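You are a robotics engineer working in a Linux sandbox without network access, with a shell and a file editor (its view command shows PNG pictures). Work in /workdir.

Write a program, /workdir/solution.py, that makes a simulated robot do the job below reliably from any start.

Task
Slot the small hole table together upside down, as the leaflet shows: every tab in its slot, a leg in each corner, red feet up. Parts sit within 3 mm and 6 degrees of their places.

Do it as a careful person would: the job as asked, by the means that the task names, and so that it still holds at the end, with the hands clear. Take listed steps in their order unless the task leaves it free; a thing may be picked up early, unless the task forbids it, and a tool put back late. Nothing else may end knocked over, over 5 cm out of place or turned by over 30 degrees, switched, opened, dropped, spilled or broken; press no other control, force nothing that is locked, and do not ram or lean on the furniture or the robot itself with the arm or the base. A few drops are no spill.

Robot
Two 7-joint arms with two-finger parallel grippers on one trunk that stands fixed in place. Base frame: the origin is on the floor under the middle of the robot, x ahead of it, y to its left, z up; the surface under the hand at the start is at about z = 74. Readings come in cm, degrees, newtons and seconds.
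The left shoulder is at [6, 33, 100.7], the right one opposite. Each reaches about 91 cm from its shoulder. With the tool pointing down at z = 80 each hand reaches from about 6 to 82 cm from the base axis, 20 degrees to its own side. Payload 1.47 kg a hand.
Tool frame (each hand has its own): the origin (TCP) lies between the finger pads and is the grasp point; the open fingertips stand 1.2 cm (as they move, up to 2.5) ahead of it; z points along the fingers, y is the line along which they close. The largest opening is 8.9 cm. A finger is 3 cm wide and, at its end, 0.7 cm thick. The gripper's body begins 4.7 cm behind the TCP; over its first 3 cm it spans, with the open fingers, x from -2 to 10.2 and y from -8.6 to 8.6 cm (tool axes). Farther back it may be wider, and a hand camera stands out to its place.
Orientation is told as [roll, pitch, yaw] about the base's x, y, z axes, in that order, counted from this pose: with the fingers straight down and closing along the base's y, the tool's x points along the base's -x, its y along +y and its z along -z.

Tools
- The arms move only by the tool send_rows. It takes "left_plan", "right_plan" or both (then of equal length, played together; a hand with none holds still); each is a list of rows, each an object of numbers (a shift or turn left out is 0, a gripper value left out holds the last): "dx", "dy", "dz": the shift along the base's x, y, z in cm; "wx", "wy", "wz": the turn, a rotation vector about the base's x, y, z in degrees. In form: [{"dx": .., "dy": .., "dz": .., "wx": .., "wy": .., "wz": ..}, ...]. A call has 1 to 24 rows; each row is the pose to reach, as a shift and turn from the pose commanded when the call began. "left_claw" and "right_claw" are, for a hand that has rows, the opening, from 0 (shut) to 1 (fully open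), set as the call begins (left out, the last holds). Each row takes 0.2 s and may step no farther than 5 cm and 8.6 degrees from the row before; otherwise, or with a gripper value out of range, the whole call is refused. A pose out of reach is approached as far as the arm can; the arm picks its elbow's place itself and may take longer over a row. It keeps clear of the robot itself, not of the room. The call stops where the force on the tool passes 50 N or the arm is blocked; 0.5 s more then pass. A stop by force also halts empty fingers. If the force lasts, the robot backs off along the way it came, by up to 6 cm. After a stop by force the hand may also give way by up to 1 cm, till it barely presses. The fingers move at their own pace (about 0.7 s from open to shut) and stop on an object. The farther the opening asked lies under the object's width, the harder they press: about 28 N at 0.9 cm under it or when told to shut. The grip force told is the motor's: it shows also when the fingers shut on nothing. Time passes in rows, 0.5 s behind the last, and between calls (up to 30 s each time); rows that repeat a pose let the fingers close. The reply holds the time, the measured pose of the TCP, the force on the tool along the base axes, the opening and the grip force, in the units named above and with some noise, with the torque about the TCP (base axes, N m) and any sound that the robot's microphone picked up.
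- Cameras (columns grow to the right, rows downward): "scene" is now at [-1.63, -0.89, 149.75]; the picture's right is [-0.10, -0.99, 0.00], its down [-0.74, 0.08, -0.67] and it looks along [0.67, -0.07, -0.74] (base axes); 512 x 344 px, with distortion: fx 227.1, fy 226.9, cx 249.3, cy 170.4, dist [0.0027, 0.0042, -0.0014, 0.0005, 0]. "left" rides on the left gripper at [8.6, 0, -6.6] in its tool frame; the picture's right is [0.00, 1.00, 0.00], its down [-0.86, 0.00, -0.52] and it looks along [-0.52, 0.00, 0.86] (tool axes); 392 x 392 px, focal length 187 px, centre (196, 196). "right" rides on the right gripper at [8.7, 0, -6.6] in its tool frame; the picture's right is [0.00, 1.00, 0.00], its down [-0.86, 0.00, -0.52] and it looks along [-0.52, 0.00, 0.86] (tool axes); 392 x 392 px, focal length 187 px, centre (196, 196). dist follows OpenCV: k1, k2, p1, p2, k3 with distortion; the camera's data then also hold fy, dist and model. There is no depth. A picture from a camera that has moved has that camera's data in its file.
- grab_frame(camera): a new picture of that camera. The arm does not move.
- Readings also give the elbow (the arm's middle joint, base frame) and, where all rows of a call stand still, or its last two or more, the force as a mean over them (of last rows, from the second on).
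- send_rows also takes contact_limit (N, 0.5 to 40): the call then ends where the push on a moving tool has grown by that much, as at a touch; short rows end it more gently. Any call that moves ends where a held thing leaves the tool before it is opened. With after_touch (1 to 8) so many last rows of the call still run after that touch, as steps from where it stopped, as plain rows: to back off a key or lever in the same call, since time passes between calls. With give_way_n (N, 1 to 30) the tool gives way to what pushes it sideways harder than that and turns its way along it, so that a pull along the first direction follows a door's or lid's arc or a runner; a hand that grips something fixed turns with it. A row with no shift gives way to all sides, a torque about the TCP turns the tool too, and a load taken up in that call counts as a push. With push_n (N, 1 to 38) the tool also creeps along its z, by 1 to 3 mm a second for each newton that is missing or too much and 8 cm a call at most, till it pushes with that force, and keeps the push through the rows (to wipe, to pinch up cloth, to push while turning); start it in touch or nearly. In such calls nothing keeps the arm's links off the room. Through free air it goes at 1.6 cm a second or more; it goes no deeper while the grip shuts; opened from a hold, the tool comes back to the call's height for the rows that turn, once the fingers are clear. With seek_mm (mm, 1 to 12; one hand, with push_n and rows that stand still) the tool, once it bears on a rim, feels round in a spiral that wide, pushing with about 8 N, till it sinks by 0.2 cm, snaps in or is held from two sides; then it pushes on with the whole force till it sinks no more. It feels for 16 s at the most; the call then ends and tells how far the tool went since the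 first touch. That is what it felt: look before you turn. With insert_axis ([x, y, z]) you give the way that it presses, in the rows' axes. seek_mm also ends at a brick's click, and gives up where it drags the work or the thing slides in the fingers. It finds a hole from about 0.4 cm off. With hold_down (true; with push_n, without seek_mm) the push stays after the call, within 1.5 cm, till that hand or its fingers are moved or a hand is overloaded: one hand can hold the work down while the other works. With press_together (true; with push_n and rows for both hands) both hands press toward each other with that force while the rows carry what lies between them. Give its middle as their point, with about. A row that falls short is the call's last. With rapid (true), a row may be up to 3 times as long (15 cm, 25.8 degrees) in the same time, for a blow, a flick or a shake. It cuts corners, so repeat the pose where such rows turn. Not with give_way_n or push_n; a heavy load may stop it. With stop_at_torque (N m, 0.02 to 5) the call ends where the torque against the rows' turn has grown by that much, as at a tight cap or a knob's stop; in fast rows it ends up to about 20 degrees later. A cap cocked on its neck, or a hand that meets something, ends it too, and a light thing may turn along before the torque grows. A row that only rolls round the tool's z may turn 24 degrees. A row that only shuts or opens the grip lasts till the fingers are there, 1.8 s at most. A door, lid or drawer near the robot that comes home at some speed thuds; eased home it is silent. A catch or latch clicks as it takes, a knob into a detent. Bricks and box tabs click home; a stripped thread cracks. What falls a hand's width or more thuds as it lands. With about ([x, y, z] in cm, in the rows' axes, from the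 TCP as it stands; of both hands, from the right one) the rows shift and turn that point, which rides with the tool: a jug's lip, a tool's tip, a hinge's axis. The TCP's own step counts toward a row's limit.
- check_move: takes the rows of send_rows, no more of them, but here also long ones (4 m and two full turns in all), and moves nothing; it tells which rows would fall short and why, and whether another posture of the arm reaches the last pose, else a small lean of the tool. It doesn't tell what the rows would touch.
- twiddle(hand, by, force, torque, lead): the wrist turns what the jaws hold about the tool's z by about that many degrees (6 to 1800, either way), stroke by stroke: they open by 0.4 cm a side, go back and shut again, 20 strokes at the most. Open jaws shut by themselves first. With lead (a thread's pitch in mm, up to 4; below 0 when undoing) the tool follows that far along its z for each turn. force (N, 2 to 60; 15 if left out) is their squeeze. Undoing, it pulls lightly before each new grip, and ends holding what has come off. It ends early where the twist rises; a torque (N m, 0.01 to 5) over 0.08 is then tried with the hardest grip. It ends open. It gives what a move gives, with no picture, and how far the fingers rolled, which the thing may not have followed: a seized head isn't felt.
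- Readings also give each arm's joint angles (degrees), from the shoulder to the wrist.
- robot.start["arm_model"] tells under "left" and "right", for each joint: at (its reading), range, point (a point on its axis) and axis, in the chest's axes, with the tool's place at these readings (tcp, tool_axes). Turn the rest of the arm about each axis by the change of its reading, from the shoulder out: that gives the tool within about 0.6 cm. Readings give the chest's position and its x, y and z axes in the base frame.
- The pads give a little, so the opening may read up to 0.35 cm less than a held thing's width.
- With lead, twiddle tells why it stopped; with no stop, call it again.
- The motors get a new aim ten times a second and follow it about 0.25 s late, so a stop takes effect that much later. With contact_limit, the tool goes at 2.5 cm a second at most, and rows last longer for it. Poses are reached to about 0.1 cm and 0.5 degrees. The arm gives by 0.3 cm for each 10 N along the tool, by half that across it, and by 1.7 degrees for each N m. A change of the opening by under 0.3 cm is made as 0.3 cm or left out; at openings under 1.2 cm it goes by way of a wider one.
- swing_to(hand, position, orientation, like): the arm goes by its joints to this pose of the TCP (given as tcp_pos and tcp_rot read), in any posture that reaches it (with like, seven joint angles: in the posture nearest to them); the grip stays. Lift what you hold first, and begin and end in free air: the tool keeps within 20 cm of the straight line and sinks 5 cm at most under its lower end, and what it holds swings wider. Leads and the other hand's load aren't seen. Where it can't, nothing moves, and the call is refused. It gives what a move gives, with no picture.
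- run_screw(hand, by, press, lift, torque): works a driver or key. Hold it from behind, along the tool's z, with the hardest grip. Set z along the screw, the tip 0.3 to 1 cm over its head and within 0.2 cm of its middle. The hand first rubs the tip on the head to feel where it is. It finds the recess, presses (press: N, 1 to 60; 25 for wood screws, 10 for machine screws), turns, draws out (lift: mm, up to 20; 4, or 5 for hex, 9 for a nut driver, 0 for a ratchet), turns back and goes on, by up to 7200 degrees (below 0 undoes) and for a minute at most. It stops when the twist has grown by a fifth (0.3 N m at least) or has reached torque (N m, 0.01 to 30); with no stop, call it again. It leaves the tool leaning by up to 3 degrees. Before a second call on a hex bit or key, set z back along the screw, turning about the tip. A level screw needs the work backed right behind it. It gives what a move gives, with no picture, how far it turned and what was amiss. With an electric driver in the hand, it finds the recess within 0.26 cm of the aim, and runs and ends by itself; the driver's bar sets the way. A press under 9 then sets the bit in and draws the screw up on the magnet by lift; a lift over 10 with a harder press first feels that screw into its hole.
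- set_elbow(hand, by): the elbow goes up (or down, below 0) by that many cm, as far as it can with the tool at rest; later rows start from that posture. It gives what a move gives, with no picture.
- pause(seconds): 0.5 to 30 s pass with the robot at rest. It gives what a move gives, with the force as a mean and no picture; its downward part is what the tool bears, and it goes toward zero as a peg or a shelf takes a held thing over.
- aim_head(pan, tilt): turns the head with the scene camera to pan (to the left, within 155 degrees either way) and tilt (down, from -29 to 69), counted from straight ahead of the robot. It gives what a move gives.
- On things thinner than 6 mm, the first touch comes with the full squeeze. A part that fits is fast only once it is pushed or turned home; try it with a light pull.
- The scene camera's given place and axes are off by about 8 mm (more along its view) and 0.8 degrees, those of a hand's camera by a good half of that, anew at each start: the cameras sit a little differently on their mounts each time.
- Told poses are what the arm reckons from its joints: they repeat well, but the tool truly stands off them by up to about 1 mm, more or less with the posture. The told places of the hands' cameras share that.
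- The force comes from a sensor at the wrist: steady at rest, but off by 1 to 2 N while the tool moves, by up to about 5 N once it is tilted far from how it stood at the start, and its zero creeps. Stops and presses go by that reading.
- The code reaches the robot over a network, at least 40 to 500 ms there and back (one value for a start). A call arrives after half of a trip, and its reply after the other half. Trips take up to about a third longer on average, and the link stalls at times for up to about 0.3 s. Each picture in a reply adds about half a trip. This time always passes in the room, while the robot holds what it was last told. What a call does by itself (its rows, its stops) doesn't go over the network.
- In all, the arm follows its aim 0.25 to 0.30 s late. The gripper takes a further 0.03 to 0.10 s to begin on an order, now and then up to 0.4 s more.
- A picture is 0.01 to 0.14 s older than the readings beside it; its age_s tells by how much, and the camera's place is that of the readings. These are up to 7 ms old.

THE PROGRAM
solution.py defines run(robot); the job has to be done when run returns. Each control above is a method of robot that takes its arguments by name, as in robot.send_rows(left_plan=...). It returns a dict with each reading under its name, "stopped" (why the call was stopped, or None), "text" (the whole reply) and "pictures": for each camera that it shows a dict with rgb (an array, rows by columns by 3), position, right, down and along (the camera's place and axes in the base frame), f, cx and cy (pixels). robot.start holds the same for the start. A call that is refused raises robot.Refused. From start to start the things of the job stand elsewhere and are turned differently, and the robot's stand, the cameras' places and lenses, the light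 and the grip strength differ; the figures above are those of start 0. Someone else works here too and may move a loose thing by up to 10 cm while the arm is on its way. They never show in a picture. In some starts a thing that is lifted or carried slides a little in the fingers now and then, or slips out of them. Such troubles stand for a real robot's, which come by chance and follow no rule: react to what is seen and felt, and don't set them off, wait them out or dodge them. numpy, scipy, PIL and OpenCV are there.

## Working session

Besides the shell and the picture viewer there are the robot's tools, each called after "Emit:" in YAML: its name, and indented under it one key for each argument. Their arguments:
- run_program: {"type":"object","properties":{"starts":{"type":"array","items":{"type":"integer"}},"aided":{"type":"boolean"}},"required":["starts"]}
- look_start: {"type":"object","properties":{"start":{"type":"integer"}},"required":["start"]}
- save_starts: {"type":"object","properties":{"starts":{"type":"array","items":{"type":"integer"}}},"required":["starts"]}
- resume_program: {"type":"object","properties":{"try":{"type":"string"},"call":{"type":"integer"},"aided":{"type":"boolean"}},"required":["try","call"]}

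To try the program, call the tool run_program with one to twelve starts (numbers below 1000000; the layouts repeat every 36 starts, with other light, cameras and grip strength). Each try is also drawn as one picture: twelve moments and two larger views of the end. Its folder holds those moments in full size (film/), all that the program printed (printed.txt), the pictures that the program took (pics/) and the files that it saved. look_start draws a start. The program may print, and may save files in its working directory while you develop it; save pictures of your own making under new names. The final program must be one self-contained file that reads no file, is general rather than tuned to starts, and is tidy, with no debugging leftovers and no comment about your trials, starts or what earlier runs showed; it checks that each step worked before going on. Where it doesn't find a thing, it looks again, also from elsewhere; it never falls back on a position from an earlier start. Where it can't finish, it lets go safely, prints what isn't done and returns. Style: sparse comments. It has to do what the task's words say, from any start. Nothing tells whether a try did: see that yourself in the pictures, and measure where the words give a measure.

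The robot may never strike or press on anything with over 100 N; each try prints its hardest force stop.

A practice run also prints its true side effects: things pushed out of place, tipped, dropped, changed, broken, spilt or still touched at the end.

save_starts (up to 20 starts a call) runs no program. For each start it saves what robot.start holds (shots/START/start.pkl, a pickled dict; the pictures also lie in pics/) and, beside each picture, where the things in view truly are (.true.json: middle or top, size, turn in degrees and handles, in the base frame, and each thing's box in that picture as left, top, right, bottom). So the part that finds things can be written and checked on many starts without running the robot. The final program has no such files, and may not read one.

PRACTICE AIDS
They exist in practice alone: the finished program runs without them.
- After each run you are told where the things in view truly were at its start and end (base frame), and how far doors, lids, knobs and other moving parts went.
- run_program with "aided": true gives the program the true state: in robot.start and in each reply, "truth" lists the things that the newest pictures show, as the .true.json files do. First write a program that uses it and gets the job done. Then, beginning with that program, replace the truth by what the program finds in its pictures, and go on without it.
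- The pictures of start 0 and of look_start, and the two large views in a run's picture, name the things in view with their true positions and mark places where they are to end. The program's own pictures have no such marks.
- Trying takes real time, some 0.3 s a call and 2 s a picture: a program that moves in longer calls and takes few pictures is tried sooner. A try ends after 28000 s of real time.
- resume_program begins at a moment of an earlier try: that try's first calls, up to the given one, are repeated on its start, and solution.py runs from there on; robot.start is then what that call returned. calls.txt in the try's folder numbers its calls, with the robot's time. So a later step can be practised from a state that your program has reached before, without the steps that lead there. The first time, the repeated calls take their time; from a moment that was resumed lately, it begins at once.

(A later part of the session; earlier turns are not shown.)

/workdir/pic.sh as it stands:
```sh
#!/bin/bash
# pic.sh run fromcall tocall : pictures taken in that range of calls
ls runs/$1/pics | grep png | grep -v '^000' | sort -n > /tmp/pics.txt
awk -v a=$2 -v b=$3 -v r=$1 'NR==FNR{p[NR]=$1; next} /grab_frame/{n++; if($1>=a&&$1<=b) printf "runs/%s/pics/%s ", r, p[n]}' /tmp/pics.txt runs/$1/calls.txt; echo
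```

```bash
cd /workdir && cat mont.py; python3 mont.py 3 1.2 $(./pic.sh 035_start1011 50 73 | tr ' ' '\n' | head -6); sed -n 1,60p runs/035_start1011/log.txt | cut -c1-200 | tail -42; cat t20.py
```

```text
import sys,glob,cv2,numpy as np
def mont(files,cols,scale,name='a',gain=1.2):
    ims=[cv2.imread(f) if isinstance(f,str) else f for f in files]
    h,w=max(i.shape[0] for i in ims),min(i.shape[1] for i in ims)
    ims=[cv2.copyMakeBorder(cv2.resize(i,(w,int(i.shape[0]*w/i.shape[1])),interpolation=cv2.INTER_AREA),0,h-int(i.shape[0]*w/i.shape[1]),0,0,0) for i in ims]
    while len(ims)%cols: ims.append(np.zeros_like(ims[0]))
    m=np.vstack([np.hstack(ims[i:i+cols]) for i in range(0,len(ims),cols)])
    cv2.imwrite(f'/workdir/v/{name}.png',np.clip(cv2.resize(m,None,fx=scale,fy=scale,interpolation=cv2.INTER_AREA if scale<1 else cv2.INTER_CUBIC)*float(gain),0,255).astype(np.uint8))
if __name__=='__main__': mont(sys.argv[3:],int(sys.argv[1]),float(sys.argv[2]))
SHOVE left [  62.34   27.21   80.76 -179.88   -0.      0.  ] [-15.    -0.03]
   down [  62.54   27.17   80.35 -179.7    -0.1     0.  ] F [-0.1 -0.1  0.6] T [-0.05  0.03  0.  ] w 0.0 stopped in row 20 (left hand): the force on the tool changed by as much as was asked; the comma
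   pressed [  62.54   27.18   80.35 -179.7     0.1     0.  ] F [-0.2 -0.9  4.8] T [-0.06  0.03 -0.01] w 0.0 
   shoved [  60.5    27.07   80.21 -179.7    -0.1     0.1 ] F [-0.3 -1.5  1.5] T [-0.15  0.06 -0.02] w 0.0 stopped in row 6 (left hand): the force on the tool passed its limit at 50 N (the readings ar
   plate [61.91  1.93 74.6   2.06] 0.95 1227
   review long rib [ 0.    0.02 -0.05 -0.03  0.   -0.01] 0.87 754
   review long apron [-0.02 -0.   -0.04  0.01 -0.   -0.73] 0.8 420
   review long apron [ 0.    0.01 -0.05 -0.02  0.   -0.14] 0.7 444
   review long rib [-0.23  0.77 -0.01 -0.03 -0.04 -8.25] 0.33 208
   FOUND ('long rib', array([ 62.3 ,  29.31,  78.78,   0.16,   0.02, -55.94]), 0.8, 0.75)
== call 90
RESCUE long rib [ 62.3   29.31  78.78   0.16   0.02 -55.94]
SHOVE left [  62.31   27.24   80.67 -179.84   -0.      0.  ] [-15.    -0.04]
   down [ 62.38  27.21  80.38 179.7    0.2    0.4 ] F [ 0.2 -0.2  0.4] T [-0.03  0.02  0.02] w 0.0 stopped in row 17 (left hand): the force on the tool changed by as much as was asked; the commanded p
   pressed [ 62.43  27.14  80.32 179.7    0.3    0.4 ] F [-0.4 -0.5  4.4] T [-0.04  0.08  0.03] w 0.0 
   shoved [ 47.28  27.21  80.08 179.7    0.2    0.4 ] F [-0.1  0.3  0.3] T [-0.06 -0.01  0.02] w 0.0 
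   plate [61.9   1.91 74.58  2.08] 0.9 835
   review long rib [ 0.02  0.   -0.02  0.01  0.   -0.02] 0.85 529
   review long apron [-0.03  0.   -0.01  0.06  0.    8.1 ] 0.72 326
   review long apron [ 0.04 -0.01 -0.02  0.04  0.   -1.22] 0.67 342
   review long rib [-0.04 -0.3  -0.03 -0.51  0.23  3.97] 0.23 101
   FOUND ('long rib', array([ 61.77,  29.25,  78.79,   0.17,  -0.31, -54.75]), 0.66, 0.49)
== call 106
RESCUE long apron [62.06 29.63 79.39  0.15 -0.01 17.42]
SHOVE left [62.06 30.38 81.89 90.15 -0.    0.  ] [-15.    -0.04]
   down [62.04 30.41 81.82 90.3   0.1   0.1 ] F [-0.3  0.4  1.3] T [-0.05 -0.01  0.01] w 0.0 stopped in row 17 (left hand): the force on the tool changed by as much as was asked; the commanded pose no
   pressed [62.05 30.41 81.82 90.2   0.2   0.  ] F [-2.4 -0.3  5.8] T [-0.12  0.05  0.  ] w 0.0 
   shoved [46.98 30.38 81.5  90.3   0.1   0.  ] F [0.  0.2 0.5] T [-0.03  0.    0.01] w 0.0 
   plate [61.88  1.91 74.62  2.03] 0.8 680
   review long rib [ 0.01 -0.01  0.02  0.01  0.    0.03] 0.74 492
   review long apron [-0.29 -0.42 -0.    0.31 -0.72  8.66] 0.24 143
   review long apron [ -0.04  -0.02   0.03   0.01   0.   -10.28] 0.66 473
   review long rib [ 0.01 -0.    0.01  0.01  0.09 -0.59] 0.74 433
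   FOUND ('long apron', array([  61.96,   29.62,   79.41, -179.87,    0.01,    6.07]), 0.87, 0.33)
== call 122
RESCUE long apron [ 62.09  22.37  79.42   0.12   0.   -18.89]
park at [ 51.9   41.81  79.   180.    -0.     0.  ]
take long apron left [  62.09   22.37   79.42 -179.88   -0.     18.89] grasp [ 0.   0.  -0.6  0.  25.   0. ] merit -0.6
   seen [-0.    0.01  0.01 -0.02 -0.1  -0.04] 1.0 82
   seen [-0.    0.05 -0.13 -0.01  0.48 -0.05] 0.98 58
   gripped -5.7 [  62.12   22.94   78.73 -172.2    23.4    18.3 ] F [0.  7.8 0.5] T [ 0.95 -0.02 -0.3 ] w 0.96 
   gripped -4.0 [  62.11   22.93   78.77 -172.3    23.4    18.4 ] F [-0.7  6.3  1.4] T [ 0.96  0.21 -0.27] w 0.96 
from lib import *
from mont import mont
D=[d for f in sys.argv[1].split(',') for d in pk(f'drops{f}.pkl')]
idx=[int(a) for a in sys.argv[2:]] or range(len(D))
def setup(i):
    f,kind,p0,pose=D[i]; J=state(f); J.loose=[p for p in J.loose if distance(p.pose,p0)>.1]; part=Part(kind,pose); J.loose.append(part)
    for h in J.hands: h.held=None
    return J,part
def decide(J,part):
    out=[]
    J.park=lambda plan: out.append(('park%d'%round(abs(angles(plan.end)[2])),plan))
    J.hand_over=lambda way,offer: out.append(('hand',way))
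    J.make_room=lambda way: out.append(('room',way))
    J.shove=lambda part,*plan: out.append(('shove',plan))
    if not J.astray(part): return 'ok',None
    try: J.rescue(part)
    except Trouble: return 'STUCK',None
    return out[0] if out else ('overlap',None)
def log(*a): pass
if __name__=='__main__':
  for i in idx:
    J,part=setup(i); t=time.time(); what,plan=decide(J,part); s=''
    if what=='shove': s='shift %s'%plan[2][:2,3]
    elif plan: s='%s merit %.1f grasp %s'%(plan.hand.side,plan.merit,show(plan.grasp.pose).round(1))
    print(i,what,part.kind,show(part.pose).round(0),s,'%.0fs'%(time.time()-t),flush=True)
```

View /workdir/v/a.png

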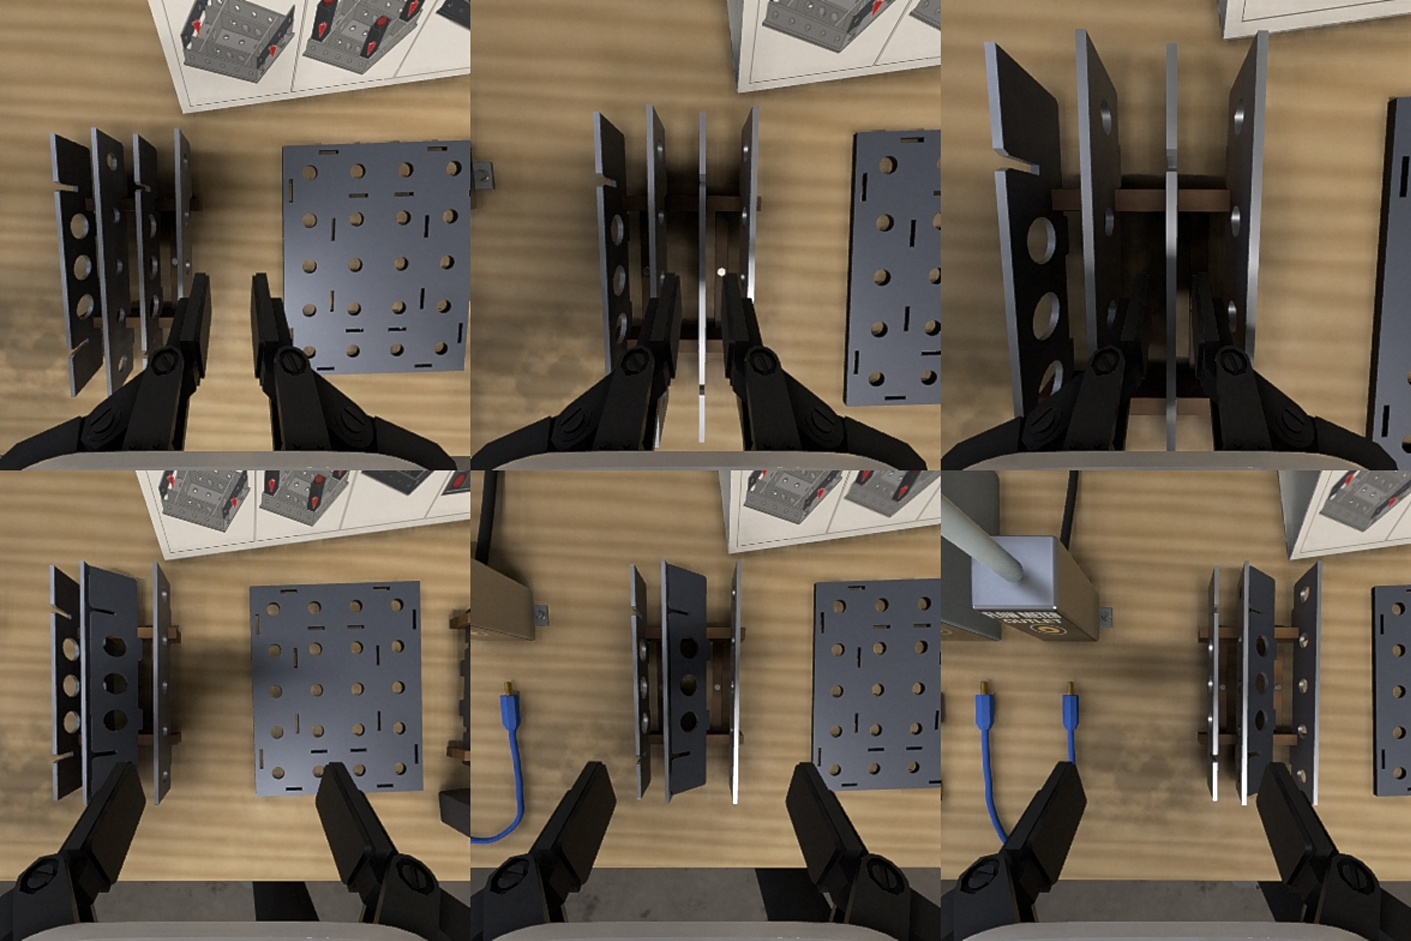

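```bash
cd /workdir && grep -n "passed its limit" runs/035*/log.txt | cut -c1-330; grep -il "hardest" runs/035_start1011/* | head; sed -n 74,82p runs/035_start1011/calls.txt | cut -c1-250; tail -3 runs/035_start1011/printed.txt
```

```text
runs/035_start1011/log.txt:22:   shoved [  60.5    27.07   80.21 -179.7    -0.1     0.1 ] F [-0.3 -1.5  1.5] T [-0.15  0.06 -0.02] w 0.0 stopped in row 6 (left hand): the force on the tool passed its limit at 50 N (the readings are from after the 
74 131.0 s send_rows
75 135.6 s send_rows
76 136.6 s send_rows
77 138.3 s send_rows
78 139.8 s send_rows
79 141.0 s send_rows
80 143.2 s send_rows
81 145.0 s send_rows
82 145.1 s grab_frame
Setback: a long rib slipped out of the fingers
Setback: the fingers missed the long apron
Not done: 2 x long rib, 2 x cross rib, 2 x long apron, 2 x short apron, 4 x leg (the fingers missed the long apron).grep: runs/035_start1011/film: Is a directory
grep: runs/035_start1011/pics: Is a directory
```

```bash
cd /workdir && for s in 1012 1014 1016 1024 1025; do echo "#### $s"; grep -n -B7 -A1 "TROUBLE" runs/035_start$s/log.txt | cut -c1-190 | head -30; done
```

```text
#### 1012
#### 1014
261-   seen [ 0.05 -0.01  0.    2.49 -0.    0.  ] 0.68 49
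262-   seen [-0.   -0.04 -0.   -0.89 -0.    0.  ] 0.72 52
263-   gripped 0.4 [ 47.38 -16.03  83.57 115.9   15.1    0.1 ] F [0.4 0.  1. ] T [ 0.08  0.11 -0.01] w 4.0 
264-   gripped 0.4 [ 47.38 -16.03  83.57 115.9   15.1    0.1 ] F [0.4 0.  1. ] T [ 0.08  0.11 -0.01] w 4.0 
265-   grip [-0.   -0.08 -0.02  0.06  0.27  0.05] 0.65 47
266-   plate [62.77 -3.77 74.64 88.49] 0.54 352
267-   PLATE SEARCHED None
268:TROUBLE the plate did not show
269-   plate [62.77 -3.74 74.63 88.46] 0.65 3279
#### 1016
68-   seen [ 0.    0.    0.   -0.05  0.    0.  ] 0.8 39
69-   gripped 0.1 [ 66.94 -18.52  78.87 180.    24.8    0.3 ] F [-1.2  0.  -0.2] T [-0.04 -0.02  0.  ] w 0.42 
70-   gripped 0.1 [ 66.94 -18.52  78.87 180.    24.8    0.3 ] F [-1.2  0.  -0.2] T [-0.04 -0.02  0.  ] w 0.42 
71-   grip [-0.   -0.02  0.   -0.13  0.    0.  ] 0.84 41
72-   plate [ 61.72  -2.46  74.66 172.9 ] 0.68 340
73-   miss [-0.12 -0.09  0.04 -0.27  0.    0.09]
74-   down [ 55.12  -2.58  82.16 -97.2   25.1    0.1 ] F [-1.  -0.1  1.5] T [ 0.22 -0.18 -0.08] w 0.42 
75:TROUBLE the cross rib touched nothing
76-   plate [ 61.68  -2.47  74.65 172.84] 0.76 2451
--
266-   CHECK leg True 0.74 0
267-== call 447
268-take leg right [ 52.48 -35.99  85.   162.42  -0.     0.  ] grasp [ 0.   0.  -1.4  0.  15.   0. ] merit 0.0
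269-   seen [ 0.02 -0.    0.   -0.96 -0.    0.  ] 0.67 48
270-   seen [-0.05  0.04  0.01  0.1  -0.    0.  ] 0.67 48
271-   gripped 0.3 [ 52.39 -36.02  83.65 161.4   15.5   -0.2 ] F [-0.6 -0.6  0.1] T [ 0.05 -0.14  0.03] w 3.99 
272-   gripped 0.3 [ 52.39 -36.02  83.65 161.4   15.5   -0.2 ] F [-0.6 -0.6  0.1] T [ 0.05 -0.14  0.03] w 3.99 
273:TROUBLE a leg slipped out of the fingers
274-   plate [ 61.75  -2.31  74.8  173.02] 0.77 805
#### 1024
28-== call 84
29-take long rib left [  66.99   35.73   79.41 -179.89   -0.      0.  ] grasp [ 0.   0.  -0.6  0.  25.   0. ] merit 0.0
30-   seen [-0.06 -0.02  0.   -0.04 -0.    0.39] 0.86 114
31-   seen [ 0.   -0.01  0.    0.01  0.    0.  ] 0.89 54
32-   seen [-0.    0.02  0.   -0.06  0.    0.  ] 0.75 36
33-   gripped 0.4 [  67.11   35.77   78.82 -180.     25.2     0.2 ] F [-1.2 -0.6  0.7] T [0.03 0.1  0.02] w 0.4 
34-   gripped 0.4 [  67.11   35.77   78.82 -180.     25.2     0.2 ] F [-1.2 -0.6  0.7] T [0.03 0.1  0.02] w 0.4 
35:TROUBLE a long rib slipped out of the fingers
36-   plate [68.85 13.21 74.77 99.38] 0.77 1458
--
41-RESCUE long rib [66.62 35.05 80.21 -6.31 -6.5   0.59]
42-park at [ 58.67  51.34  79.   180.    -0.     0.  ]
43-take long rib left [ 66.62  35.05  80.21 173.69   6.5   -0.59] grasp [ 1.5  0.  -0.6  0.  -0.   0. ] merit -1.1
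44-   seen [ 0.    0.01  0.06 -0.02  0.13 -0.05] 0.84 58
45-   seen [ 0.   -0.    0.01 -0.03  0.08 -0.18] 0.94 49
46-   gripped -2.6 [ 65.24  35.3   79.45 173.8    6.5   -0.9 ] F [0.4 2.3 0. ] T [ 0.1   0.09 -0.07] w 0.4 
47-   gripped -2.6 [ 65.24  35.3   79.45 173.8    6.5   -0.9 ] F [0.4 2.3 0. ] T [ 0.1   0.09 -0.07] w 0.4 
48:TROUBLE a long rib slipped out of the fingers
49-   plate [68.84 13.2  74.76 99.44] 0.76 1455
--
280-   FITTED short apron
281-   plate [68.66 13.31 74.62 99.66] 0.74 473
282-   CHECK short apron True 0.68 0
283-== call 466
284-take leg left [ 51.15 -16.74  84.98 114.5   -0.     0.  ] grasp [ 0.   0.  -1.4  0.  15.   0. ] merit 0.0
285-   seen [-0.13  0.1  -0.   -3.23 -0.    0.  ] 0.57 41
286-   seen [-0.05 -0.03  0.    0.55 -0.    0.  ] 0.38 27
287:TROUBLE the leg was no longer there
288-   plate [68.61 13.33 74.6  99.7 ] 0.85 1522
--
#### 1025
132-      [ 0.26 -0.08  0.74  0.14  0.18 -0.36] F [-1.95  0.56  8.3 ] aim 0.25 
133-      [-0.26 -0.06  0.66  0.1   0.08 -0.27] F [-0.7  -0.05  7.2 ] aim 0.25 
134-   RETRY
135-   grip [-0.01 -0.01  0.    0.41  0.01  0.  ] 0.86 38
136-   plate [ 61.71  12.08  74.74 175.7 ] 0.75 341
137-   miss [ 0.09 -0.02 -0.05  0.45 -0.11 -0.09]
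138-   down [68.26 10.63 82.43 85.9  25.   -0.1 ] F [ 1.3  0.9 -2.2] T [-0.13  0.15 -0.09] w 0.4 
139:TROUBLE the cross rib touched nothing
140-   plate [ 61.7   12.08  74.72 175.77] 0.68 1605
```

```bash
cd /workdir && sed -n 84,175p runs/035_start1025/log.txt | cut -c1-150
```

```text
      [-0.1   0.04  1.59 -0.32  0.57  0.36] F [0.84 0.86 0.  ] aim 1.59 stopped in row 4 (left hand): 
      [-0.06 -0.01  1.41 -0.27  0.27 -0.18] F [ 0.69  5.67 10.  ] aim 0.75 
      [-0.06 -0.02  1.38 -0.21  0.27 -0.09] F [ 0.67  5.96 11.  ] aim 0.75 
      [-0.05 -0.02  1.37 -0.21  0.27 -0.09] F [1.25 3.5  6.4 ] aim 1.01 
      [ 0.01 -0.02  1.36 -0.11  0.57 -0.09] F [-0.27  2.29  7.1 ] aim 1.01 
      [ 0.01 -0.02  1.36 -0.15  0.37 -0.  ] F [2.05 3.46 7.7 ] aim 1.01 
      [ 0.02 -0.02  1.37  0.19  0.27 -0.09] F [0.69 2.86 7.4 ] aim 1.01 
      [ 0.03 -0.01  1.35 -0.29  0.27  0.09] F [0.67 3.16 8.3 ] aim 1.01 
      [ 0.16  0.01  1.17 -0.19  0.77  0.09] F [0.38 0.33 5.5 ] aim 1.01 
      [0.17 0.01 1.18 0.02 0.17 0.27] F [4.77 3.36 6.6 ] aim 1.01 
      [0.19 0.   1.17 0.31 0.07 0.09] F [3.03 1.12 4.7 ] aim 1.01 
      [ 0.15 -0.01  1.13 -0.38 -0.13  0.27] F [3.56 2.07 5.  ] aim 1.01 
      [ 0.15  0.01  1.08 -0.54  0.07  0.18] F [1.64 0.92 2.8 ] aim 1.01 
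      [ 0.17  0.01  1.05 -0.49  0.07  0.09] F [1.51 2.62 6.3 ] aim 0.75 
      [ 0.15 -0.01  0.94  0.41 -0.33  0.09] F [2.92 3.92 5.9 ] aim 0.75 
      [ 0.25 -0.03  0.7   0.05  0.27 -0.  ] F [-0.16  0.79 -0.4 ] aim 0.75 
      [ 0.23 -0.05  0.47  0.19 -0.13 -0.09] F [-0.29  2.59  3.7 ] aim 0.25 
      [-0.02 -0.07  0.31  0.36 -0.33  0.18] F [3.68 3.18 2.4 ] aim 0.25 
      [-0.04 -0.05  0.26  0.36 -0.33  0.18] F [3.6  4.27 4.3 ] aim 0.1 
   RETRY
   grip [0.   0.01 0.   0.02 0.   0.  ] 0.71 32
   plate [ 61.67  12.07  74.73 175.72] 0.59 271
   PLATE SEARCHED [ 61.68  12.07  74.75 175.74  -0.     0.  ]
   miss [ 0.12  0.05 -0.04  0.14  0.18 -0.  ]
   down [68.21 10.75 83.46 86.   25.2   0.  ] F [ 1.8  0.5 -0.9] T [ 0.    0.18 -0.13] w 0.4 stopped in row 24 (left hand): the force on the tool chan
   SAG -0.01
   grip [-0.   -0.    0.   -0.07  0.    0.  ] 0.73 32
   plate [ 61.68  12.13  74.72 175.72] 0.62 256
   PLATE SEARCHED [ 61.68  12.13  74.74 175.73  -0.     0.  ]
   miss [-0.1  -0.04  0.02  0.07 -0.22  0.  ]
      [ 0.03 -0.03  5.23  0.07 -0.22  0.  ] F [-0.07 -0.41  0.3 ] aim 5.2 
      [ 0.01 -0.06  4.72  0.07 -0.22  0.  ] F [ 0.11 -0.09  0.6 ] aim 4.75 
      [-0.01  0.04  4.24 -0.03 -0.22  0.  ] F [-0.41  0.07  0.4 ] aim 4.25 
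      [ 0.01  0.01  2.46  0.07 -0.22  0.  ] F [-0.41  0.17  0.7 ] aim 2.5 
      [ 0.01 -0.03  2.07  0.07 -0.42  0.  ] F [-0.32  0.28  2.4 ] aim 2.0 
      [ 0.04 -0.05  1.    0.07 -0.52  0.  ] F [-1.05  0.62  4.9 ] aim 0.75 
      [ 0.06 -0.03  0.79 -0.03 -0.42  0.  ] F [-0.19 -0.11  3.1 ] aim 0.75 
      [ 0.14 -0.05  0.77  0.07 -0.32  0.  ] F [ 0.31 -0.08  0.9 ] aim 0.75 
      [ 0.1  -0.06  0.75  0.07 -0.32  0.  ] F [0.23 3.63 7.7 ] aim 0.25 
      [-0.06 -0.06  0.72  0.03 -0.22  0.09] F [1.08 4.29 9.1 ] aim 0.25 
      [-0.06 -0.06  0.72  0.37 -0.12  0.  ] F [0.15 3.32 8.8 ] aim 0.25 
      [-0.06 -0.03  0.71 -0.33 -0.02  0.  ] F [-0.42  4.28  8.9 ] aim 0.25 
      [-0.   -0.04  0.71 -0.23  0.18 -0.  ] F [-1.27  3.52  8.6 ] aim 0.25 
      [-0.2  -0.04  0.69 -0.07  0.08  0.09] F [0.58 4.36 9.2 ] aim 0.25 
      [-0.02 -0.08  0.72  0.32 -0.02 -0.09] F [-2.16  0.74  8.4 ] aim 0.25 
      [-0.04 -0.04  0.71 -0.23  0.08 -0.  ] F [-0.34  4.49  9.6 ] aim 0.25 
      [ 0.08 -0.03  0.72 -0.38  0.18 -0.09] F [-1.69  3.88  9.4 ] aim 0.25 
      [-0.08 -0.07  0.69  0.42 -0.12 -0.09] F [-0.34  1.88  7.9 ] aim 0.25 
      [ 0.26 -0.08  0.74  0.14  0.18 -0.36] F [-1.95  0.56  8.3 ] aim 0.25 
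      [-0.26 -0.06  0.66  0.1   0.08 -0.27] F [-0.7  -0.05  7.2 ] aim 0.25 
   RETRY
   grip [-0.01 -0.01  0.    0.41  0.01  0.  ] 0.86 38
   plate [ 61.71  12.08  74.74 175.7 ] 0.75 341
   miss [ 0.09 -0.02 -0.05  0.45 -0.11 -0.09]
   down [68.26 10.63 82.43 85.9  25.   -0.1 ] F [ 1.3  0.9 -2.2] T [-0.13  0.15 -0.09] w 0.4 
TROUBLE the cross rib touched nothing
   plate [ 61.7   12.08  74.72 175.77] 0.68 1605
   CHECK long rib True 0.07 -11
   check long rib True 0.7 0
   review long apron [ 0.02 -0.07 -0.05 -0.13 -0.   -0.26] 0.87 834
   FOUND None
   plate [ 61.68  11.99  74.73 175.74] 0.83 1927
   CHECK long rib False 0.13 -5
   check long rib True 0.81 0
   review leg [-0.17  0.02 -0.02 -0.58 -0.    0.  ] 0.73 231
   FOUND None
   plate [ 61.69  12.07  74.75 175.8 ] 0.8 1579
   CHECK long rib False 0.08 16
   check long rib True 0.65 0
   review long apron [-0.03  0.    0.   -0.   -0.    0.11] 0.84 801
   review long apron [-0.01 -0.08 -0.03 -0.12 -0.   -0.18] 0.83 692
   FOUND None
   plate [ 61.7   12.07  74.72 175.77] 0.85 1791
   review cross rib [-0.15 -0.22  0.1  -0.28 -0.    0.35] 0.76 476
   review short apron [-0.16 -0.25  0.07 -0.33 -0.    0.35] 0.79 440
   review short apron [-0.14 -0.2   0.13 -0.19 -0.   -0.22] 0.83 548
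   review leg [-0.33 -0.05  0.02  0.52 -0.    0.  ] 0.73 220
   review leg [-0.    0.01  0.04 -1.57 -0.    0.  ] 0.8 118
   review leg [-0.2  -0.09  0.04 -0.41 -0.    0.  ] 0.72 159
   FOUND ('long rib', array([ 61.09,   2.29,  74.97, 176.43,   0.  , -90.  ]), 0.81, 0.23)
== call 259
park at [ 63.8   -3.24  79.   180.    -0.     0.  ]
   down [ 63.82  -3.24  78.35 179.6   25.4    0.  ] F [-1.8 -0.4 -0.9] T [ 0.08 -0.25  0.03] w 0.4 stopped in row 13 (left hand): the force on the too
== call 267
RESCUE long rib [ 61.09   2.29  74.97 176.43   0.   -90.  ]
hand over at [  52.    0.   94. -165.    0.  -45.]
take long rib left [ 61.09   2.29  74.97 176.43   0.   -90.  ] grasp [ 0.   -2.48 -2.25  0.   -0.   90.  ] merit 0.0
   seen [-0.02  0.05 -0.02 -0.14 -0.04 -0.49] 0.73 89
   seen [-0.03 -0.    0.02 -0.04 -0.02  0.51] 0.66 81
   gripped 1.6 [ 61.27   4.49  77.07 176.5    0.1   -0.5 ] F [-1.  -1.7  3.9] T [0.03 0.08 0.04] w 4.46 
   gripped 1.6 [ 61.27   4.49  77.07 176.5    0.1   -0.5 ] F [-1.  -1.7  3.9] T [0.03 0.08 0.04] w 4.46 
   grip [-0.01 -0.11 -0.05  0.16  0.11  0.64] 0.9 99
```

```bash
cd /workdir && sed -n 62,112p runs/035_start1016/log.txt | cut -c1-150
```

```text
   plate [ 61.63  -2.35  74.64 172.99] 0.67 383
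   CHECK long rib True 0.71 0
== call 137
take cross rib right [ 66.98 -18.4   79.43 179.85  -0.     0.  ] grasp [ 0.   0.  -0.6  0.  25.   0. ] merit 0.0
   seen [-0.02  0.01  0.   -0.07 -0.    0.25] 0.9 112
   seen [ 0.    0.06  0.    0.05 -0.   -0.  ] 0.9 56
   seen [ 0.    0.    0.   -0.05  0.    0.  ] 0.8 39
   gripped 0.1 [ 66.94 -18.52  78.87 180.    24.8    0.3 ] F [-1.2  0.  -0.2] T [-0.04 -0.02  0.  ] w 0.42 
   gripped 0.1 [ 66.94 -18.52  78.87 180.    24.8    0.3 ] F [-1.2  0.  -0.2] T [-0.04 -0.02  0.  ] w 0.42 
   grip [-0.   -0.02  0.   -0.13  0.    0.  ] 0.84 41
   plate [ 61.72  -2.46  74.66 172.9 ] 0.68 340
   miss [-0.12 -0.09  0.04 -0.27  0.    0.09]
   down [ 55.12  -2.58  82.16 -97.2   25.1    0.1 ] F [-1.  -0.1  1.5] T [ 0.22 -0.18 -0.08] w 0.42 
TROUBLE the cross rib touched nothing
   plate [ 61.68  -2.47  74.65 172.84] 0.76 2451
   check long rib True 0.56 0
   check long rib True 0.61 0
   review leg [-0.06 -0.08 -0.07 -1.25 -0.    0.  ] 0.75 237
== call 170
park at [ 65.78  12.09  79.   180.    -0.     0.  ]
   down [  65.76   12.06   78.3  -179.6    25.2     0.  ] F [-1.  -0.2 -1.4] T [-0.03 -0.23 -0.01] w 0.42 stopped in row 12 (right hand): the force on
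== call 178
take cross rib right [ 66.98 -25.22  79.43 179.87  -0.     0.  ] grasp [ 0.   0.  -0.6  0.  25.   0. ] merit 0.0
   seen [-0.01 -0.03  0.   -0.03 -0.    0.33] 0.86 107
   seen [ 0.    0.06  0.    0.03 -0.    0.  ] 0.94 58
   seen [-0.01 -0.    0.   -0.03  0.   -0.  ] 0.94 46
   gripped 0.1 [ 66.98 -25.25  78.88 179.9   24.5    0.5 ] F [-1.1  0.  -0.3] T [-0.01 -0.25  0.02] w 0.42 
   gripped 0.1 [ 66.98 -25.25  78.88 179.9   24.5    0.5 ] F [-1.1  0.  -0.3] T [-0.01 -0.25  0.02] w 0.42 
   grip [-0.02 -0.01  0.01  0.01  0.02  0.  ] 0.88 43
   plate [ 61.72  -2.41  74.7  172.85] 0.86 429
   miss [ 0.07 -0.05 -0.07  0.08  0.02 -0.27]
   down [ 55.11  -2.59  83.11 -97.3   24.5   -0.3 ] F [-1.4  0.2 -2.5] T [ 0.01 -0.21 -0.1 ] w 0.42 stopped in row 24 (right hand): the force on the t
   SAG 0.07
   grip [-0.01 -0.01  0.    0.08  0.01  0.  ] 0.9 35
   plate [ 61.71  -2.4   74.71 172.86] 0.88 373
   miss [ 0.05  0.05  0.01  0.52  0.03 -0.18]
      [-0.08  0.02  5.13  0.02  0.03 -0.18] F [0.2  0.02 0.1 ] aim 5.2 
      [ 0.01 -0.08  4.71  0.02  0.03 -0.18] F [ 0.12 -0.19 -0.3 ] aim 4.75 
      [-0.02 -0.08  4.17  0.02  0.03 -0.18] F [-0.06 -0.31 -0.1 ] aim 4.25 
      [-0.01 -0.02  2.48  0.02  0.03 -0.18] F [ 0.25 -0.37 -0.1 ] aim 2.5 
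      [-0.03 -0.03  1.97  0.02  0.03 -0.18] F [ 0.11 -0.09  0.  ] aim 2.0 
      [-0.04 -0.02  0.75  0.02  0.03 -0.18] F [ 0.35 -0.36  0.  ] aim 0.75 
      [0.01 0.   0.22 0.03 0.03 0.  ] F [0.45 1.27 0.2 ] aim 0.25 
      [-0.01 -0.02 -0.01  0.08  0.03 -0.09] F [0.62 0.68 0.6 ] aim -0.0 
      [-0.01 -0.02 -0.01  0.02  0.03 -0.18] F [ 1.91 -1.57  5.4 ] aim -0.24 
   FITTED cross rib
   plate [ 61.71  -2.4   74.68 172.85] 0.89 401
   CHECK cross rib True 0.75 0
== call 217
take cross rib right [ 65.78  12.09  79.   180.    -0.     0.  ] grasp [ 0.   0.  -0.6  0.  25.   0. ] merit 0.0
   seen [-0.04 -0.12  0.    0.2  -0.    0.32] 0.88 113
```

```bash
cd /workdir && sed -n 1,83p runs/035_start1025/log.txt | cut -c1-130; python3 mont.py 4 0.9 $(./pic.sh 035_start1025 90 215 | tr ' ' '\n' | head -16 | tail -12)
```

```text
mount [-0.25  0.04  0.96 -0.29  0.24 -0.69] [ 67.76  10.61  74.77 178.41  -0.     0.  ] 0.9739696312364425 6
mount [-0.19  0.08 -0.29  0.16 -0.21  0.08] [ 67.8   10.76  74.54 178.69  -0.     0.  ] 0.968065693430657 6
long rib [67.09 37.52 79.41 -0.07] 0.75 long rib [67.03 30.71 79.44 -0.17] 0.69 cross rib [ 66.99 -15.14  79.39  -0.  ] 0.80 cross
== call 47
take long rib left [ 67.09  37.52  79.41 179.93  -0.     0.  ] grasp [ 0.   0.  -0.6  0.  25.   0. ] merit 0.0
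   seen [-0.01 -0.07  0.   -0.17 -0.    0.42] 0.92 142
   seen [ 0.    0.06  0.   -0.03  0.    0.  ] 0.78 58
   seen [-0.   -0.01  0.   -0.12  0.    0.  ] 0.65 34
   gripped -0.3 [ 67.1   37.47  78.9  179.8   24.9    0.5 ] F [-0.3  0.3 -0.3] T [-0.03 -0.28 -0.02] w 0.4 
   gripped -0.3 [ 67.1   37.47  78.9  179.8   24.9    0.5 ] F [-0.3  0.3 -0.3] T [-0.03 -0.28 -0.02] w 0.4 
   grip [ 0.   -0.04  0.    0.05  0.    0.  ] 0.85 35
   plate [ 67.82  10.61  74.73 178.45] 0.94 323
   miss [ 0.08 -0.17 -0.09  0.25  0.2  -0.09]
   down [ 67.57   6.65  79.1  178.6   25.1   -0.1 ] F [-0.5  0.5 -2.6] T [-0.05 -0.08 -0.02] w 0.4 stopped in row 24 (left hand): 
   SAG 0.01
   grip [-0.   -0.02  0.   -0.03  0.01  0.  ] 0.83 34
   plate [ 67.8   10.61  74.75 178.45] 0.88 273
   miss [-0.07 -0.04 -0.05  0.21  0.21 -0.09]
      [-0.01 -0.06  1.16  0.21  0.21 -0.09] F [-0.01  0.2  -0.4 ] aim 1.2 
      [ 0.   -0.06  0.79 -0.29  0.21 -0.09] F [-0.11  0.3   0.2 ] aim 0.75 
      [-0.06  0.02  0.24 -0.23  0.21  0.  ] F [-0.41  0.49  0.3 ] aim 0.25 
      [-0.04  0.02  0.05 -0.23  0.21  0.  ] F [ 0.18  0.71 -0.5 ] aim 0.0 
      [-0.05  0.02  0.   -0.23  0.21  0.  ] F [1.7  0.05 4.8 ] aim -0.28 
   FITTED long rib
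   plate [ 67.79  10.62  74.75 178.43] 0.92 382
   CHECK long rib True 0.65 0
== call 82
drag to [ 59.79  12.12  74.6  178.43]
take long rib left [ 67.65   5.62  79.1  178.43  -0.     0.  ] grasp [ 0.   0.  -0.6  0.  25.   0. ] merit 0.0
   seen [-0.    0.05  0.   -0.2  -0.   -0.43] 0.82 110
   seen [-0.   -0.06  0.   -0.05 -0.    0.  ] 0.92 68
   seen [0.   0.01 0.   0.05 0.   0.  ] 0.83 44
   gripped 2.1 [ 67.63   5.55  78.54 178.1   25.    -0.5 ] F [-1.1 -2.2 -0.5] T [-0.16 -0.12  0.03] w 0.4 
   gripped 2.1 [ 67.63   5.55  78.54 178.1   25.    -0.5 ] F [-1.1 -2.2 -0.5] T [-0.16 -0.12  0.03] w 0.4 
   dragged [ 60.07   7.16  78.59 177.3   25.6   -0.6 ] F [ 2.9 -1.2 -0.6] T [-0.03 -0.16 -0.45] w 0.4 
   plate [ 60.22  12.23  74.62 176.95] 0.27 110
   PLATE SEARCHED [ 61.71  12.1   74.71 175.91  -0.     0.  ]
== call 98
take long rib left [ 67.03  30.71  79.44 179.83  -0.     0.  ] grasp [ 0.   0.  -0.6  0.  25.   0. ] merit 0.0
   seen [-0.06  0.02  0.   -0.09 -0.   -0.14] 0.8 114
   seen [-0.01 -0.03  0.   -0.02  0.    0.  ] 0.96 71
   seen [0.   0.03 0.   0.03 0.   0.  ] 0.91 48
   gripped 0.8 [ 67.17  30.71  78.87 179.7   25.1    0.  ] F [-0.8 -0.6  0.4] T [-0.05 -0.03  0.  ] w 0.4 
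   gripped 0.8 [ 67.17  30.71  78.87 179.7   25.1    0.  ] F [-0.8 -0.6  0.4] T [-0.05 -0.03  0.  ] w 0.4 
   grip [ 0.   -0.08  0.   -0.12  0.    0.  ] 0.86 36
   plate [ 61.72  12.12  74.73 175.87] 0.63 264
   PLATE SEARCHED [ 61.72  12.12  74.74 175.87  -0.     0.  ]
   miss [-0.03 -0.06 -0.07 -0.08  0.2  -0.  ]
   down [ 62.18  16.15  79.07 175.9   25.2    0.  ] F [-0.7 -0.3 -2.8] T [ 0.03 -0.16  0.02] w 0.4 stopped in row 24 (left hand): 
   SAG 0.05
   grip [ 0.   -0.03  0.    0.03  0.01  0.  ] 0.88 36
   plate [ 61.74  12.14  74.73 175.86] 0.58 185
   PLATE SEARCHED [ 61.73  12.14  74.74 175.86  -0.     0.  ]
   miss [0.   0.05 0.05 0.01 0.01 0.09]
      [ 0.01 -0.11  1.13  0.01  0.01  0.09] F [-0.41  0.07 -0.5 ] aim 1.2 
      [-0.04 -0.1   0.76  0.01  0.01  0.09] F [-0.09 -0.21 -0.4 ] aim 0.75 
      [-0.02 -0.04  0.2   0.01  0.01  0.09] F [ 0.09  0.11 -0.5 ] aim 0.25 
      [-0.05 -0.04  0.01  0.01  0.11  0.09] F [0.38 0.23 1.4 ] aim -0.04 
      [-0.06 -0.04  0.    0.01  0.21  0.09] F [-1.01  0.13  5.5 ] aim -0.23 
   FITTED long rib
   plate [ 61.73  12.12  74.73 175.89] 0.79 479
   CHECK long rib True 0.82 0
== call 134
take cross rib left [  66.99   -8.36   79.38 -179.99   -0.      0.  ] grasp [ 0.   0.  -0.6  0.  25.   0. ] merit 0.0
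   seen [ 0.04  0.26  0.   -0.29 -0.   -0.62] 0.89 103
   seen [-0.   -0.08  0.    0.06 -0.    0.  ] 0.95 59
   seen [-0.   -0.02  0.   -0.05 -0.    0.  ] 0.84 41
   gripped 0.5 [ 66.92  -8.53  78.79 179.7   25.1   -0.3 ] F [-1.2 -0.7 -0.3] T [-0.08 -0.13 -0.02] w 0.4 
   gripped 0.5 [ 66.92  -8.53  78.79 179.7   25.1   -0.3 ] F [-1.2 -0.7 -0.3] T [-0.08 -0.13 -0.02] w 0.4 
   grip [ 0.03  0.03 -0.01 -0.25 -0.03  0.  ] 0.97 37
   plate [ 61.68  12.14  74.74 175.82] 0.87 395
   miss [-0.    0.04 -0.04 -0.26 -0.03  0.18]
   down [68.07 10.65 83.59 85.9  25.1   0.3 ] F [ 1.1  1.2 -1.4] T [-0.25  0.2  -0.13] w 0.4 stopped in row 21 (left hand): the fo
   down [68.13 10.68 83.48 85.8  25.4  -0.2 ] F [2.  0.8 0.6] T [-0.2   0.22 -0.12] w 0.4 stopped in row 9 (left hand): the force 
   SAG 0.46
   grip [-0.    0.03  0.    0.11  0.01  0.  ] 0.85 34
   plate [ 61.7   12.14  74.74 175.81] 0.81 334
   miss [-0.03  0.1   0.05 -0.07  0.07 -0.18]
      [-0.04 -0.01  5.16 -0.07  0.07 -0.18] F [0.67 0.45 0.2 ] aim 5.2 
      [ 0.01  0.01  4.8  -0.12  0.07  0.36] F [ 0.32 -0.28  0.2 ] aim 4.75 
      [ 0.01  0.    4.27 -0.12  0.07  0.36] F [ 0.91 -0.13  0.5 ] aim 4.25 
      [-0.    0.05  2.47 -0.12  0.17  0.36] F [ 0.42 -0.27  0.7 ] aim 2.5 
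      [ 0.01  0.04  1.99 -0.12  0.07  0.36] F [ 0.22 -0.28  0.  ] aim 2.0 
```

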